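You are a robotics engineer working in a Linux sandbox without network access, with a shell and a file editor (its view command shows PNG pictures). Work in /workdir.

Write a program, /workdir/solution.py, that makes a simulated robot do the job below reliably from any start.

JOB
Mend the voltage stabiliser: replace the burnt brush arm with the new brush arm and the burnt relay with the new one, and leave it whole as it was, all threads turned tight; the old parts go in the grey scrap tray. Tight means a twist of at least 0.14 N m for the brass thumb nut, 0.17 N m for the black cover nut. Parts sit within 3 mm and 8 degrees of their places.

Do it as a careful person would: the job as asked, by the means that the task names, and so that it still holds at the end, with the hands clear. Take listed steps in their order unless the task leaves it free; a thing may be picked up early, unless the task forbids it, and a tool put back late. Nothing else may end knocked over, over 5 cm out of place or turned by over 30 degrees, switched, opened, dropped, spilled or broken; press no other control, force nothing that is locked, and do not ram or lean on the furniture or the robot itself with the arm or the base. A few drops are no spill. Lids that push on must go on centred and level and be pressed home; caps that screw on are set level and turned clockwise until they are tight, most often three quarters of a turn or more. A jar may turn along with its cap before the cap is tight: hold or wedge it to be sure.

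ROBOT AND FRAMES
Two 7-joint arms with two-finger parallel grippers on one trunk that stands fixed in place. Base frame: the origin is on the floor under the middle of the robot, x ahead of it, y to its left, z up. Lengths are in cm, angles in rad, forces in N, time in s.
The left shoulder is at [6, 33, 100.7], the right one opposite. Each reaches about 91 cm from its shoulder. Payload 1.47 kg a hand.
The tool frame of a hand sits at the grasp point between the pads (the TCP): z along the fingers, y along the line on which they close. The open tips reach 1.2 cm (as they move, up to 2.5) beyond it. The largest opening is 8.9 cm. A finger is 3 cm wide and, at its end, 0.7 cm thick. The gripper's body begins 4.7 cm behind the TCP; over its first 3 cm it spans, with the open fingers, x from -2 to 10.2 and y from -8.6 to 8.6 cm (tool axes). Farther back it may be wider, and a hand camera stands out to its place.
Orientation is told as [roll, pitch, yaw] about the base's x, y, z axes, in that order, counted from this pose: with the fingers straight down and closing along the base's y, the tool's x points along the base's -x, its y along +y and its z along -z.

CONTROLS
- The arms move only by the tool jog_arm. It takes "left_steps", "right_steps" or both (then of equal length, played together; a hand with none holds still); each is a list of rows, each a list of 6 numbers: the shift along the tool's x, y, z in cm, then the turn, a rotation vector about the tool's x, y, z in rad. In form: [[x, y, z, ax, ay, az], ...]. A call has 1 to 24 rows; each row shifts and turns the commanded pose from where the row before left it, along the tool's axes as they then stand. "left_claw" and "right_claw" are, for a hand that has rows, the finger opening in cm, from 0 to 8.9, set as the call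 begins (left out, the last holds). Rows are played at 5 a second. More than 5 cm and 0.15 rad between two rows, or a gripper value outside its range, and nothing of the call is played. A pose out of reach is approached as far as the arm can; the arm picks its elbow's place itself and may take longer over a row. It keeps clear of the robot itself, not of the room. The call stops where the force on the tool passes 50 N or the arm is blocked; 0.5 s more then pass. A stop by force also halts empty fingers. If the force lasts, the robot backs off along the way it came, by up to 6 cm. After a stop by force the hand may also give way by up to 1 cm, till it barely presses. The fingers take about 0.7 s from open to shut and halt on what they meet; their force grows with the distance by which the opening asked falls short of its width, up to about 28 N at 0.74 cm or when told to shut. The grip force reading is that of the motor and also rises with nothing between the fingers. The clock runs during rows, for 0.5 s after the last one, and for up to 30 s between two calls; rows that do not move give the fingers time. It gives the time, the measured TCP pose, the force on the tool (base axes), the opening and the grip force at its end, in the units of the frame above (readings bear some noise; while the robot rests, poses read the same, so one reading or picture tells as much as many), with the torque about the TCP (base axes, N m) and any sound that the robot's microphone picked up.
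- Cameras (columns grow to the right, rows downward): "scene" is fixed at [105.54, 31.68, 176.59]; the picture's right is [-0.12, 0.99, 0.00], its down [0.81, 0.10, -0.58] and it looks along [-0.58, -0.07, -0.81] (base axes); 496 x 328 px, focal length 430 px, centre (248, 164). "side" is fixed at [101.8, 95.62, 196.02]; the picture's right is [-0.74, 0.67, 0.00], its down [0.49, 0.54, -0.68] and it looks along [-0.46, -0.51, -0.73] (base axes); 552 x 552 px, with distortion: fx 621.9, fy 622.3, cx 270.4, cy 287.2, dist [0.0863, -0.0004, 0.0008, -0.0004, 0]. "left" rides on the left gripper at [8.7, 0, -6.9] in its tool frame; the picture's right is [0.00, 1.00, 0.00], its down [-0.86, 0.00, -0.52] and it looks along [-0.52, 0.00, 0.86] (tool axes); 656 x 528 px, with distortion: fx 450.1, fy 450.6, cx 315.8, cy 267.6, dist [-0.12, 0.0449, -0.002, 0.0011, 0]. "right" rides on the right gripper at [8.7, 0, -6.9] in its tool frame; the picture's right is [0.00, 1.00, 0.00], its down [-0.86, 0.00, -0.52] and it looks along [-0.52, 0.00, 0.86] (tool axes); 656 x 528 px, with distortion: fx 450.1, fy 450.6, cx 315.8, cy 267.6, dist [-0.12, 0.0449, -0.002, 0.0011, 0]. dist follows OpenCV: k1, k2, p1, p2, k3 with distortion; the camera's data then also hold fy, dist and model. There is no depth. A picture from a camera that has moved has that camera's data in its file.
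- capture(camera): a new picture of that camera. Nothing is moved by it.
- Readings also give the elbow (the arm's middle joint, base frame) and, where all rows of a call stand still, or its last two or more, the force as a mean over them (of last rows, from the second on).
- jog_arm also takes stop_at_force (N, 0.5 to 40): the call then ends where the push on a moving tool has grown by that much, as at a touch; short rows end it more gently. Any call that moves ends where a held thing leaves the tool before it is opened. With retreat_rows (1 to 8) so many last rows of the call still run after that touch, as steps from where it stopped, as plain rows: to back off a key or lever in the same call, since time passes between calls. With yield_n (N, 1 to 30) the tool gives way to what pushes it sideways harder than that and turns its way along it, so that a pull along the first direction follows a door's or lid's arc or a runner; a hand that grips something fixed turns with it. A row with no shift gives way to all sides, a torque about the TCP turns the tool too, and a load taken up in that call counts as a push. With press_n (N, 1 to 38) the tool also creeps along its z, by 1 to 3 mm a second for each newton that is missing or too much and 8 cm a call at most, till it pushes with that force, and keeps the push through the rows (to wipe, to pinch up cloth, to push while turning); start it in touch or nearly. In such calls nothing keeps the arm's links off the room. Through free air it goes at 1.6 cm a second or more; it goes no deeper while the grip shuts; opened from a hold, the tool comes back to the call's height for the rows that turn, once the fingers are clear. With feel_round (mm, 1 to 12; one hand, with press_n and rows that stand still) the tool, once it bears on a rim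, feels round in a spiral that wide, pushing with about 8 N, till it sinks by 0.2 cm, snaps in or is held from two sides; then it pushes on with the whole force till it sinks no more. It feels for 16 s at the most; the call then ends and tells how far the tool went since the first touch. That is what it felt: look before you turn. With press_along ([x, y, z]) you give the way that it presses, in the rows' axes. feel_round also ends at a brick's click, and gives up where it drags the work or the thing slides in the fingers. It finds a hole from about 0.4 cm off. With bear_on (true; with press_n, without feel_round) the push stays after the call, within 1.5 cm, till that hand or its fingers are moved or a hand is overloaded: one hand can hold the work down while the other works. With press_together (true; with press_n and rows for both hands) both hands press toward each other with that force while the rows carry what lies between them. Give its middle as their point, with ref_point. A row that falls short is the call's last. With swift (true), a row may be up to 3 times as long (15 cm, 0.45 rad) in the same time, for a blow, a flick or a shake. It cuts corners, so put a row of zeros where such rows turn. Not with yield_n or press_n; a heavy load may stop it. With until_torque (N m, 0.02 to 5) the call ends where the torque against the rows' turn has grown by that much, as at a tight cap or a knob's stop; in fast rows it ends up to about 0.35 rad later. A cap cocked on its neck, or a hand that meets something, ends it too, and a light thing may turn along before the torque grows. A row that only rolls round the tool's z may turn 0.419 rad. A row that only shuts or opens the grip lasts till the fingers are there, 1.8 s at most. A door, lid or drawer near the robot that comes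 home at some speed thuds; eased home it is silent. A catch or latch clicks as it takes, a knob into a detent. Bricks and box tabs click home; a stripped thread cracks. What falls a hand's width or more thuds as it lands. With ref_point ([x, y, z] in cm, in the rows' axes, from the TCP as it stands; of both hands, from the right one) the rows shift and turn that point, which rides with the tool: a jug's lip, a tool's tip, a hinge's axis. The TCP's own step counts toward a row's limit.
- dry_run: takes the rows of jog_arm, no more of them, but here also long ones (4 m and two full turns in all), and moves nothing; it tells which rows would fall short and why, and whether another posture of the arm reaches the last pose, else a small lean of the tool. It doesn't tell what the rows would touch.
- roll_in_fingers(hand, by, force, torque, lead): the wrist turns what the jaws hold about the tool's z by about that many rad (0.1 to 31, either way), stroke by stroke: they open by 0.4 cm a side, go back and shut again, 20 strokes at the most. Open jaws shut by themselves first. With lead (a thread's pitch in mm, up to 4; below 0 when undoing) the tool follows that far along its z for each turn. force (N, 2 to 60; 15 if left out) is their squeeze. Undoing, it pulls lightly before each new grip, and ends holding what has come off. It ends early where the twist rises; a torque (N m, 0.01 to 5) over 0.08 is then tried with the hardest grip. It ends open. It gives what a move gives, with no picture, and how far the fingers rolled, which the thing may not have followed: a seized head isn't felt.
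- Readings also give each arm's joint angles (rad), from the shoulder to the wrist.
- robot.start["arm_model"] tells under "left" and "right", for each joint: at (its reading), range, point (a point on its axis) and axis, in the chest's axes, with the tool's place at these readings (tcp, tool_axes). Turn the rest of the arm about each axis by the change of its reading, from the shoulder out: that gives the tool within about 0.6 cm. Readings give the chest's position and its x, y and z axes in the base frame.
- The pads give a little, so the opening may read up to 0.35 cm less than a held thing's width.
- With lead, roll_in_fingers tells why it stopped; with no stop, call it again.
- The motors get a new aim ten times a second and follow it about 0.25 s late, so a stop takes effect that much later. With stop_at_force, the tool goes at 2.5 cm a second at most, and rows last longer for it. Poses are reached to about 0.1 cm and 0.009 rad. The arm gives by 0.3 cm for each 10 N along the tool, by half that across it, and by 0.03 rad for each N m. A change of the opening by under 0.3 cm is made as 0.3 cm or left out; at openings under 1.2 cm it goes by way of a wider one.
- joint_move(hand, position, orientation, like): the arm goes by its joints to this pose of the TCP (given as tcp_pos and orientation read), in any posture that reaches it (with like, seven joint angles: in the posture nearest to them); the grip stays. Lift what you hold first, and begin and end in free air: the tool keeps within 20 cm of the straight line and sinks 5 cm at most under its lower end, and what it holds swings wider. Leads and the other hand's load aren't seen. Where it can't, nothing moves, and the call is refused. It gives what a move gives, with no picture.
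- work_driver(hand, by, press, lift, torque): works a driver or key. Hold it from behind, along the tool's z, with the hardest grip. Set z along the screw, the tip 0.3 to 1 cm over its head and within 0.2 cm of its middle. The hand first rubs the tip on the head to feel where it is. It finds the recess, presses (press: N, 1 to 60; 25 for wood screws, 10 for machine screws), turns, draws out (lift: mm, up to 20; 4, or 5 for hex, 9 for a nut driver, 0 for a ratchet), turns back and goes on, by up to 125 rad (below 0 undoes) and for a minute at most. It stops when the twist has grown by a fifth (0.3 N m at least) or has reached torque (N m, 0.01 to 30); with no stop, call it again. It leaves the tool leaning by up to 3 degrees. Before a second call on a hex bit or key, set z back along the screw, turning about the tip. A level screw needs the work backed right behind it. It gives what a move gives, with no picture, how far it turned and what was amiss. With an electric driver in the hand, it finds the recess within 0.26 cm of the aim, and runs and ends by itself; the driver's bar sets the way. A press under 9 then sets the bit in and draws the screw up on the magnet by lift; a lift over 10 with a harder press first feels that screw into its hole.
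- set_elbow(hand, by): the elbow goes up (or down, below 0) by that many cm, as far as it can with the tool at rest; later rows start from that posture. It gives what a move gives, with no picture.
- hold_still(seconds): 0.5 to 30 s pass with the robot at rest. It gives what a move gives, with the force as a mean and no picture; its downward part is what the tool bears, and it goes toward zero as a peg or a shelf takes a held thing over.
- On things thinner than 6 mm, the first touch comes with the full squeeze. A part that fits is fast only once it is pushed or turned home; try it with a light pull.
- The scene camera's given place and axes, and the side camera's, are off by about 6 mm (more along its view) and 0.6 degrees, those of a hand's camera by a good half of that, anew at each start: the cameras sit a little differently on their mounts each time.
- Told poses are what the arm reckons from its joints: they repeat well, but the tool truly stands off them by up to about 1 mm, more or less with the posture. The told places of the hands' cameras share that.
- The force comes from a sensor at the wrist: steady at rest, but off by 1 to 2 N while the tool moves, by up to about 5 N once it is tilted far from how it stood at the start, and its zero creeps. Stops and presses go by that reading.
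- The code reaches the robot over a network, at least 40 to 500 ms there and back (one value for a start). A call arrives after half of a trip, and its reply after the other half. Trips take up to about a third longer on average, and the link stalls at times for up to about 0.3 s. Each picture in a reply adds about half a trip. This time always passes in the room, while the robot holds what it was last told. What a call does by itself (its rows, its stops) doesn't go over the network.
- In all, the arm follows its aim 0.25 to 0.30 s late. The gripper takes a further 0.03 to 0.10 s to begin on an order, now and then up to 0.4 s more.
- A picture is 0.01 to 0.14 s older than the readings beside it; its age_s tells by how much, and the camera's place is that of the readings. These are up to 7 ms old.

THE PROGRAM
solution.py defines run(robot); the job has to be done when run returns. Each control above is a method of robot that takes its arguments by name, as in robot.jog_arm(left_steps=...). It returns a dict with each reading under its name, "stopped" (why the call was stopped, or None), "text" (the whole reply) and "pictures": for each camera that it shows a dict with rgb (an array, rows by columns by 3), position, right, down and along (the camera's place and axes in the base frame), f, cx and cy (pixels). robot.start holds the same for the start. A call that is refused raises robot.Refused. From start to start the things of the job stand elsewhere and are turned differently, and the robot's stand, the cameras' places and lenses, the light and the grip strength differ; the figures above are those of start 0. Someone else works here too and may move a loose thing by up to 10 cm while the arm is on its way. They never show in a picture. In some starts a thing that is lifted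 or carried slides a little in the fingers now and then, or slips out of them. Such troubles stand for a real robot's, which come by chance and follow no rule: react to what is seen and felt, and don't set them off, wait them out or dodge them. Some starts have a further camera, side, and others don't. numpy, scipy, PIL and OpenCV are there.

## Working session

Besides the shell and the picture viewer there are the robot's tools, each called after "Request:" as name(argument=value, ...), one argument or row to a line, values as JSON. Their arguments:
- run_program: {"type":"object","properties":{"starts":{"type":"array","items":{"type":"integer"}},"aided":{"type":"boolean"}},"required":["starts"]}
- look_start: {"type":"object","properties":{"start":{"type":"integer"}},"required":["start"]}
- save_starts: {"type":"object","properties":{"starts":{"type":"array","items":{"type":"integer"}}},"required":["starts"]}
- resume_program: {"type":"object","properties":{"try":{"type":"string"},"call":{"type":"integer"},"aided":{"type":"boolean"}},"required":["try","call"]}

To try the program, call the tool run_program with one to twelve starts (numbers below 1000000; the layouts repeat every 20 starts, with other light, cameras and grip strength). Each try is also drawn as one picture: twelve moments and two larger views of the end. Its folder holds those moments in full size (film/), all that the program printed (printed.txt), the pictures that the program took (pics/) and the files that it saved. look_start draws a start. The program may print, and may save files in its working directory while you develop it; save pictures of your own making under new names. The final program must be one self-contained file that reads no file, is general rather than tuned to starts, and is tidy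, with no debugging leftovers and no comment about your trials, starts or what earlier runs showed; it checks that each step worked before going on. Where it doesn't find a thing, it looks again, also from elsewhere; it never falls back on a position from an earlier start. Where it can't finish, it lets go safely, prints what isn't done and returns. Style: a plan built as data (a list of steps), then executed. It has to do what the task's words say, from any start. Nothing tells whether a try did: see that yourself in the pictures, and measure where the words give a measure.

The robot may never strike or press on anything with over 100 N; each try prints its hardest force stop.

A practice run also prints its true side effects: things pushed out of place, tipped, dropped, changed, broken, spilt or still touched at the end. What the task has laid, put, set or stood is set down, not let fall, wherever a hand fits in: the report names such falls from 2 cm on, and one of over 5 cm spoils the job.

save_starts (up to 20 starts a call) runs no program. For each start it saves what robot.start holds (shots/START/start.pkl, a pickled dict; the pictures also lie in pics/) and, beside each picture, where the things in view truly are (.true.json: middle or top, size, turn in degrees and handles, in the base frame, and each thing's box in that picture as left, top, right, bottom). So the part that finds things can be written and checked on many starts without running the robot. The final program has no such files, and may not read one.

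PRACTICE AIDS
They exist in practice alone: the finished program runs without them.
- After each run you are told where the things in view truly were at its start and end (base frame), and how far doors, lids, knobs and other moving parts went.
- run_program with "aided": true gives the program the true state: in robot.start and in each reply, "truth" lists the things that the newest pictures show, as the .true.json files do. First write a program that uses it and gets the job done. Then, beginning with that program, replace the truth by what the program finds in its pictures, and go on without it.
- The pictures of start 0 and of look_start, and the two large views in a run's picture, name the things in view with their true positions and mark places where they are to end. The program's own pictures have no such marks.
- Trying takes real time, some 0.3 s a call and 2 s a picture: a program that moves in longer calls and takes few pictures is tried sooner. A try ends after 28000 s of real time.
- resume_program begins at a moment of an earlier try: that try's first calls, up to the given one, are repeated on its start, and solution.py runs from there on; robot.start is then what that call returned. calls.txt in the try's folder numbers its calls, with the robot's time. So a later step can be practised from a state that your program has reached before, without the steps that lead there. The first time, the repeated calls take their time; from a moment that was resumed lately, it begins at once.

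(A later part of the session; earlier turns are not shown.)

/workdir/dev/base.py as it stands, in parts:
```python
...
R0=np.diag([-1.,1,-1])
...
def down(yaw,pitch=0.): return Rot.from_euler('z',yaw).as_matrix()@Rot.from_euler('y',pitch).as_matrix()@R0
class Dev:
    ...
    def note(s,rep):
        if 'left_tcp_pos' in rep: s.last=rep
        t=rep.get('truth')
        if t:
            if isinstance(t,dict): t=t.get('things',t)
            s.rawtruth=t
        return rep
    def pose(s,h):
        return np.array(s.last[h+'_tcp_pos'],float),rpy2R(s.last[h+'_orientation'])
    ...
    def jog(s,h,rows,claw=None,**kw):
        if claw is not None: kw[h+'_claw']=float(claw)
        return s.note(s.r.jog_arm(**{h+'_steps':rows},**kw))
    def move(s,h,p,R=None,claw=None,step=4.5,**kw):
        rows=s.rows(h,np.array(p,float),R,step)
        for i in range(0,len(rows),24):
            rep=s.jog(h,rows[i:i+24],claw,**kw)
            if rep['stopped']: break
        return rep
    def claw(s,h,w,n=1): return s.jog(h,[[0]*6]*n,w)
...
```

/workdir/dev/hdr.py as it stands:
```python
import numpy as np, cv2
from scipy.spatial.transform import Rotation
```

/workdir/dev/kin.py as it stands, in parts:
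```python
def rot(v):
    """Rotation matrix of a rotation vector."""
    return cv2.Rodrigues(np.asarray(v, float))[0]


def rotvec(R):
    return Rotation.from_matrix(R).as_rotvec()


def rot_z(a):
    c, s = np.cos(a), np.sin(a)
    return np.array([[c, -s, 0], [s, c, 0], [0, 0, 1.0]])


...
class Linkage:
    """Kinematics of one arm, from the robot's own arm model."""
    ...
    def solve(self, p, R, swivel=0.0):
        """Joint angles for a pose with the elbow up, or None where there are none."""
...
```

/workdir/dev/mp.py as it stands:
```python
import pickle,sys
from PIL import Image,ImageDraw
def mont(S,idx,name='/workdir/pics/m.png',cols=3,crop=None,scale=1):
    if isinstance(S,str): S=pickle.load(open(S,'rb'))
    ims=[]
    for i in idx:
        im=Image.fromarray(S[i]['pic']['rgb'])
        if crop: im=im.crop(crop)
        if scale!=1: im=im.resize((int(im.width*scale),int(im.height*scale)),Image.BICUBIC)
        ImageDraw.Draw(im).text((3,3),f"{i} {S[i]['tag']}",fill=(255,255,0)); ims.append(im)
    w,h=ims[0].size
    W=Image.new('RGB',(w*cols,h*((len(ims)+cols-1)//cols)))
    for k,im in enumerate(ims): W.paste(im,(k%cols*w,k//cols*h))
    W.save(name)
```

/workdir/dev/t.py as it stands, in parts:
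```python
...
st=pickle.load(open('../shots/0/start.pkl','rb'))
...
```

View /workdir/pics/m.png

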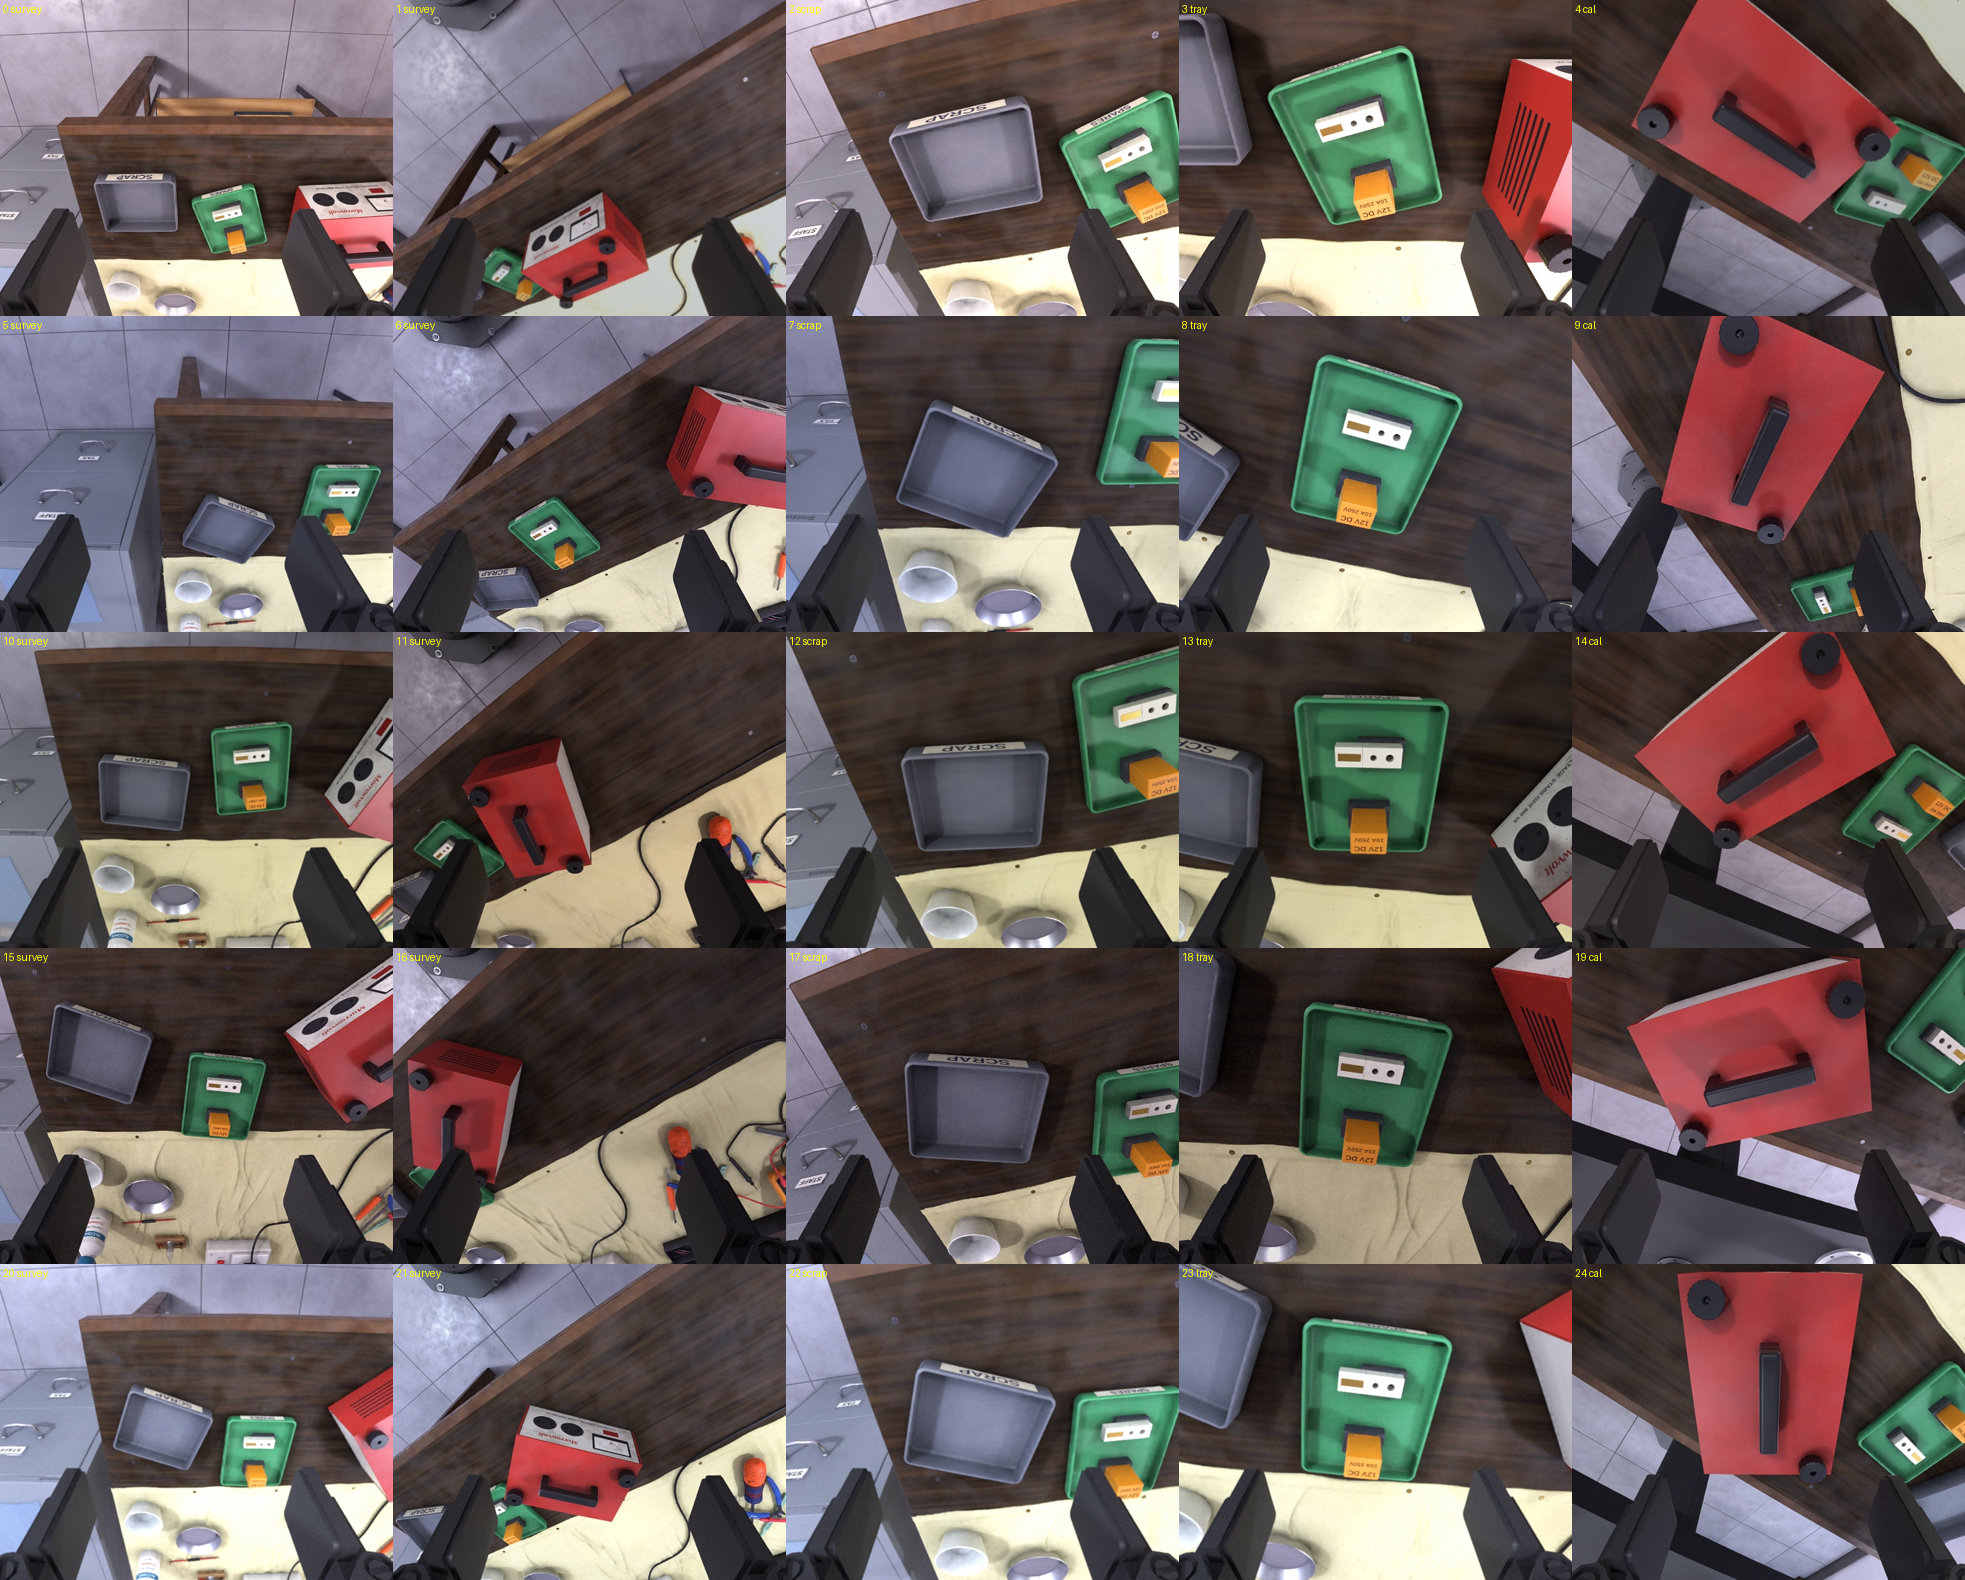

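```bash
cd /workdir/dev && cat > e7.py <<'EOF'
def canon(d,K,h,p,R):
    q=K[h].solve(np.array(p,float),R)
    if q is None: print('no ik',h,p); return False
    o=Rot.from_matrix(R@R0).as_euler('xyz')
    try:
        r=d.note(d.r.joint_move(hand=h,position=[float(x) for x in p],orientation=[float(x) for x in o],like=[float(x) for x in q]))
    except d.r.Refused as e:
        print('refused',h,e); return False
    return True
def tilted(az,t,roll):
    return rot_z(az)@rot([0,-t,0])@R0@rot_z(roll)
def run(robot):
    d=Dev(robot); st=robot.start
    K={h:Linkage(st['arm_model'][h],np.array(st['chest position'])) for h in('left','right')}
    Y=np.radians(-90); C=np.array([52.,20.,10.])
    B=lambda u,v,z: C+rot_z(Y)@np.array([u,v,z])
    canon(d,K,'right',[45,-22,102],down(0.8)); d.claw('right',0.0,2)
    first=True
    for name,yl in (('i',Y),('ii',Y-np.pi/2)):
        canon(d,K,'left',B(4.8,-0.8,83.3),down(yl)); d.claw('left',2.2,2)
        for appr in (0,-45,-90):
          for t in (30,45,60,75):
            out=[]
            for rl in (0,90,180,-90):
                az=Y+np.radians(appr)+np.pi
                R=tilted(az,np.radians(t),np.radians(rl))
                tip=B(7.3,-5.8,84.8); p=tip-2.5*R[:,2]
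                pre=p-20*R[:,2]
                p0,Ra=d.pose('right')
                rows=[[*map(float,Ra.T@(pre-p0)),*map(float,rotvec(Ra.T@R))]]+[[0,0,1.0,0,0,0]]*23
                try: r=robot.dry_run(right_steps=rows)
                except robot.Refused as e: out.append('ref '+str(e)[:50]); continue
                if first: print(r.keys(), r['text']); first=False
                out.append(r['text'].replace('\n','|'))
            open('dry.txt','a').write(f'{name} {appr} {t}\n'+'\n'.join('    '+o for o in out)+'\n')
    canon(d,K,'right',[30,-50,105],down(-1.2))
    h='left'
    rng=np.random.default_rng(0)
    for mode in ('plain','dither'):
      for k in range(5):
        tgt=np.array([55,25,95.])+rng.uniform(-5,5,3)*[1,1,0.3]
        d.move(h,tgt,down(-1.5)); errs=[np.round(d.pose(h)[0]-tgt,2).tolist()]
        for i in range(4):
            p,R=d.pose(h); e=R.T@(tgt-p)
            if mode=='plain': d.jog(h,[[*map(float,e),0,0,0]])
            else:
                rows=[[*map(float,e),0,0,0]]; prev=np.zeros(3)
                for j,a in enumerate((0.3,0.25,0.2,0.15,0.1,0.05,0)):
                    cur=a*(-1)**j*np.array([1,1,0.]); rows.append([*map(float,cur-prev),0,0,0]); prev=cur
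                d.jog(h,rows)
            errs.append(np.round(d.pose(h)[0]-tgt,2).tolist())
        print(mode,errs)
    p0=d.pose(h)[0]; out=[]
    for i in range(12):
        d.jog(h,[[0,0,0.15,0,0,0]]); out.append(np.round(d.pose(h)[0]-p0,2).tolist())
    print(out)
EOF
cat hdr.py kin.py base.py e7.py > ../solution.py
```

```text
(no output)
```

Request:
run_program(
  starts=[3],
)

```text
start 3: the program ran to its end; ended at 131 s after 165 calls; force stops 0; side effects: none; picture: runs/008_start3/film.png
truly, at the start (base frame, cm): voltage stabiliser middle [51.3, 30.6, 81.1], turned -104.0 degrees; new brush arm middle [51.3, -3.2, 77.6], turned -72.0 degrees; red steel cover middle [51.3, 30.6, 82.4], turned -104.0 degrees; new relay middle [57.0, -1.2, 78.9], turned -72.0 degrees; black cover nut middle [53.5, 22.9, 85.8], turned -104.0 degrees; black cover nut middle [49.1, 38.4, 85.8], turned -104.0 degrees; scrap top [59.5, -19.5, 76.4], turned -70.0 degrees; green spares tray middle [54.1, -2.1, 76.8], turned -72.0 degrees; grey scrap tray middle [59.5, -19.5, 77.4], turned -70.0 degrees; large screwdriver middle [86.0, 38.5, 77.1], turned -15.0 degrees; soldering iron cord middle [77.1, 33.5, 76.7]; iron temperature wheel middle [77.4, 64.6, 77.9], turned to 25.0 degrees (shut -125.0, open 125.0)
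truly, at the end (base frame, cm): voltage stabiliser middle [51.3, 30.6, 81.1], turned -104.0 degrees; new brush arm middle [51.3, -3.2, 77.6], turned -72.0 degrees; red steel cover middle [51.3, 30.6, 82.4], turned -104.0 degrees; new relay middle [57.0, -1.2, 78.9], turned -72.0 degrees; black cover nut middle [53.5, 22.9, 85.8], turned -104.0 degrees; black cover nut middle [49.1, 38.4, 85.8], turned -104.0 degrees; scrap top [59.5, -19.5, 76.4], turned -70.0 degrees; soldering iron cord middle [77.1, 33.5, 76.7]; large screwdriver middle [86.0, 38.5, 77.1], turned -15.0 degrees; nipper handle middle [86.6, 39.0, 77.8], turned to 29.8 degrees (shut 0.0, open 30.0); small screwdriver middle [88.3, 34.2, 76.7], turned -18.0 degrees; green spares tray middle [54.1, -2.1, 76.8], turned -72.0 degrees; wire nippers middle [85.8, 43.7, 76.7], turned 5.0 degrees; red test probe middle [92.0, 41.8, 77.0], turned -137.0 degrees; black test probe middle [90.9, 48.9, 76.6], turned 10.0 degrees; old toothbrush middle [94.3, 40.4, 76.7], turned -37.0 degrees
truly, parts that move: iron temperature wheel turns from -125 (shut) to 125 (open) degrees: 25 at the start, 25 to 25 on the way, 25 at the end; nipper handle turns from 0 (shut) to 30 (open) degrees: 29.8 at the start, 29.8 to 29.8 on the way, 29.8 at the end
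dict_keys(['stopped', 'text', 'every row is in reach', 'pictures']) every row is in reach
plain [[0.03, 0.02, -0.05], [-0.04, -0.09, 0.01], [0.01, 0.03, -0.08], [-0.01, 0.01, 0.01], [-0.01, 0.01, -0.0]]
plain [[0.0, 0.03, 0.0], [0.04, -0.01, -0.03], [-0.02, -0.1, 0.07], [-0.05, 0.07, -0.04], [0.03, -0.01, -0.02]]
plain [[0.1, 0.07, 0.07], [-0.06, -0.04, -0.0], [-0.06, -0.03, 0.01], [-0.02, 0.05, 0.01], [0.09, -0.01, 0.01]]
plain [[-0.01, -0.01, 0.03], [-0.0, -0.02, -0.05], [-0.0, -0.02, -0.04], [-0.04, 0.0, 0.05], [0.02, 0.07, -0.06]]
plain [[-0.09, -0.03, 0.05], [0.06, 0.02, -0.07], [0.03, -0.12, 0.06], [-0.03, 0.07, -0.02], [0.02, 0.03, 0.02]]
dither [[-0.09, -0.06, -0.1], [0.09, 0.08, 0.05], [-0.04, -0.04, 0.03], [-0.02, -0.0, -0.04], [0.02, -0.04, 0.01]]
dither [[0.02, 0.0, 0.04], [-0.03, 0.04, -0.04], [0.02, -0.01, 0.03], [0.02, 0.02, -0.0], [-0.01, 0.01, -0.01]]
dither [[-0.08, -0.06, -0.0], [0.03, -0.01, -0.04], [-0.01, 0.02, 0.07], [0.09, 0.01, -0.01], [-0.07, -0.05, -0.02]]
dither [[0.09, 0.01, -0.03], [-0.06, -0.04, 0.04], [-0.01, 0.01, -0.0], [-0.0, 0.03, -0.02], [0.04, -0.04, -0.01]]
dither [[0.03, 0.08, 0.07], [-0.02, -0.07, -0.02], [0.0, -0.03, -0.03], [-0.03, -0.02, 0.03], [0.07, 0.07, -0.03]]
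[[-0.03, 0.0, -0.17], [-0.03, 0.01, -0.31], [-0.03, 0.03, -0.42], [-0.03, 0.03, -0.61], [-0.04, -0.01, -0.74], [-0.03, 0.01, -0.94], [-0.02, 0.01, -1.08], [-0.04, -0.01, -1.17], [-0.04, 0.0, -1.38], [-0.06, 0.0, -1.48], [-0.05, 0.0, -1.67], [-0.05, -0.01, -1.75]]
```

```bash
cd /workdir/runs/008_start3; head -c 1200 printed.txt; echo; head -24 dry.txt | cut -c1-330
```

```text
dict_keys(['stopped', 'text', 'every row is in reach', 'pictures']) every row is in reach
plain [[0.03, 0.02, -0.05], [-0.04, -0.09, 0.01], [0.01, 0.03, -0.08], [-0.01, 0.01, 0.01], [-0.01, 0.01, -0.0]]
plain [[0.0, 0.03, 0.0], [0.04, -0.01, -0.03], [-0.02, -0.1, 0.07], [-0.05, 0.07, -0.04], [0.03, -0.01, -0.02]]
plain [[0.1, 0.07, 0.07], [-0.06, -0.04, -0.0], [-0.06, -0.03, 0.01], [-0.02, 0.05, 0.01], [0.09, -0.01, 0.01]]
plain [[-0.01, -0.01, 0.03], [-0.0, -0.02, -0.05], [-0.0, -0.02, -0.04], [-0.04, 0.0, 0.05], [0.02, 0.07, -0.06]]
plain [[-0.09, -0.03, 0.05], [0.06, 0.02, -0.07], [0.03, -0.12, 0.06], [-0.03, 0.07, -0.02], [0.02, 0.03, 0.02]]
dither [[-0.09, -0.06, -0.1], [0.09, 0.08, 0.05], [-0.04, -0.04, 0.03], [-0.02, -0.0, -0.04], [0.02, -0.04, 0.01]]
dither [[0.02, 0.0, 0.04], [-0.03, 0.04, -0.04], [0.02, -0.01, 0.03], [0.02, 0.02, -0.0], [-0.01, 0.01, -0.01]]
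dither [[-0.08, -0.06, -0.0], [0.03, -0.01, -0.04], [-0.01, 0.02, 0.07], [0.09, 0.01, -0.01], [-0.07, -0.05, -0.02]]
dither [[0.09, 0.01, -0.03], [-0.06, -0.04, 0.04], [-0.01, 0.01, -0.0], [-0.0, 0.03, -0.02], [0.04, -0.04, -0.01]]
dither [[0.03, 0.08, 0.07], [-0.02, -0.07, -0.02], [0.0, -0.03, -0.03], [-0.03, -0.02, 
i 0 30
    every row is in reach
    right hand would fall short: row 1, 2, 3, 4, 5, 6, 7, 8, 9, 10, 11, 12, 13, 14, 15, 16, 17, 18, 19, 20, 21, 22, 23, 24 (row 1: joint 7 at its end (1 is at the shoulder); short by 1.2 cm and 0.052 rad; another posture of the arm reaches the last pose)
    right hand would fall short: row 1, 2, 3, 4, 5, 6, 7, 8, 9, 10, 11, 12, 13, 14, 15, 16, 17, 18, 19, 20, 21, 22, 23, 24 (row 1: joint 7 at its end (1 is at the shoulder); short by 13.7 cm and 1.239 rad; another posture of the arm reaches the last pose)
    every row is in reach
i 0 45
    every row is in reach
    every row is in reach
    right hand would fall short: row 1, 2, 3, 4, 5, 6, 7, 8, 9, 10, 11, 12, 13, 14, 15, 16, 17, 18, 19, 20, 21, 22, 23, 24 (row 1: joint 7 at its end (1 is at the shoulder); short by 10.1 cm and 1.187 rad; another posture of the arm reaches the last pose)
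    every row is in reach
i 0 60
    every row is in reach
    every row is in reach
    right hand would fall short: row 1, 2, 3, 4, 5, 6, 7, 8, 9, 10, 11, 12, 13, 14, 15, 16, 17, 18, 19, 20, 21, 22, 23, 24 (row 1: joint 7 at its end (1 is at the shoulder); short by 7.1 cm and 1.117 rad; another posture of the arm reaches the last pose)
    every row is in reach
i 0 75
    every row is in reach
    every row is in reach
    right hand would fall short: row 1, 2, 3, 4, 5, 6, 7, 8, 9, 10, 11, 12, 13, 14, 15, 16, 17, 18, 19, 20, 21, 22, 23, 24 (row 1: joint 7 at its end (1 is at the shoulder); short by 5.3 cm and 1.03 rad; another posture of the arm reaches the last pose)
    every row is in reach
i -45 30
    every row is in reach
    right hand would fall short: row 1, 2, 3, 4, 5, 6, 7, 8, 9, 10, 11, 12, 13, 14, 15, 16, 17, 18, 19, 20, 21, 22, 23, 24 (row 1: joint 7 at its end (1 is at the shoulder); short by 11.2 cm and 0.628 rad; another posture of the arm reaches the last pose)
    right hand would fall short: row 10, 11, 12, 13, 14, 15, 16, 17, 18, 19, 20, 21, 22, 23, 24 (row 10: the arm would meet the other arm; short by 0.8 cm and 0.0 rad; another posture of the arm reaches the last pose)
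```

```bash
cd /workdir/runs/008_start3; python3 - <<'EOF'
import re
L=open('dry.txt').read().split('\n')
for i in range(0,len(L)-1,5):
    o=[]
    for l in L[i+1:i+5]:
        m=re.search(r'\(row (\d+): ([^;(]*)',l)
        o.append('ok' if 'every' in l else m.group(1)+':'+m.group(2)[:28])
    print(L[i].ljust(10),o)
EOF
```

```text
i 0 30     ['ok', '1:joint 7 at its end ', '1:joint 7 at its end ', 'ok']
i 0 45     ['ok', 'ok', '1:joint 7 at its end ', 'ok']
i 0 60     ['ok', 'ok', '1:joint 7 at its end ', 'ok']
i 0 75     ['ok', 'ok', '1:joint 7 at its end ', 'ok']
i -45 30   ['ok', '1:joint 7 at its end ', '10:the arm would meet the other', 'ok']
i -45 45   ['ok', '1:joint 7 at its end ', 'ok', 'ok']
i -45 60   ['ok', '1:joint 7 at its end ', 'ok', 'ok']
i -45 75   ['ok', 'ok', 'ok', 'ok']
i -90 30   ['1:the arm would meet the robot', '1:joint 7 at its end ', '6:the arm would meet the other', 'ok']
i -90 45   ['1:the arm would meet the robot', '1:joint 7 at its end ', '13:the arm would meet the other', 'ok']
i -90 60   ['1:the arm would meet the robot', '1:joint 7 at its end ', 'ok', 'ok']
i -90 75   ['1:the arm would meet the robot', '1:joint 7 at its end ', 'ok', '1:the arm would meet the robot']
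ii 0 30    ['ok', '1:joint 7 at its end ', '1:joint 7 at its end ', 'ok']
ii 0 45    ['ok', 'ok', '1:joint 7 at its end ', 'ok']
ii 0 60    ['ok', 'ok', '1:joint 7 at its end ', 'ok']
ii 0 75    ['ok', 'ok', '1:joint 7 at its end ', 'ok']
ii -45 30  ['ok', '1:joint 7 at its end ', '10:the arm would meet the other', 'ok']
ii -45 45  ['ok', '1:joint 7 at its end ', 'ok', 'ok']
ii -45 60  ['ok', '1:joint 7 at its end ', 'ok', 'ok']
ii -45 75  ['ok', 'ok', 'ok', 'ok']
ii -90 30  ['1:the arm would meet the robot', '1:joint 7 at its end ', '6:the arm would meet the other', 'ok']
ii -90 45  ['1:the arm would meet the robot', '1:joint 7 at its end ', '13:the arm would meet the other', 'ok']
ii -90 60  ['1:the arm would meet the robot', '1:joint 7 at its end ', 'ok', 'ok']
ii -90 75  ['1:the arm would meet the robot', '1:joint 7 at its end ', 'ok', '1:the arm would meet the robot']
```

```bash
cd /workdir/dev; python3 -c "
from mp import *
import numpy as np
A=pickle.load(open('../runs/006_start0/shots.pkl','rb'))
B=pickle.load(open('../runs/007_start68/shots.pkl','rb'))
C=pickle.load(open('../runs/007_start42/shots.pkl','rb'))
D=pickle.load(open('../runs/005_start0/shots.pkl','rb'))
def cr(s,x,y,w=110):
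    return Image.fromarray(s['pic']['rgb']).crop((x-w//2,y-w//2,x+w//2,y+w//2)).resize((440,440),Image.NEAREST)
ims=[cr(A[14],305,445),cr(A[5],310,220),cr(A[8],312,195),cr(B[7],610,85),cr(C[4],320,205,130),cr(C[4],315,335),cr(A[3],310,355),cr(A[10],412,275)]
W=Image.new('RGB',(440*4,880))
for k,i in enumerate(ims): W.paste(i,(k%4*440,k//4*440))
W.save('../pics/m.png')
print([(i,s['tag']) for i,s in enumerate(D)])
"
```

```text
[(0, 'over'), (1, 'handle'), (2, 'lifted'), (3, 'S'), (4, 'S'), (5, 'S'), (6, 'S'), (7, 'S'), (8, 'S'), (9, 'S'), (10, 'S')]
```

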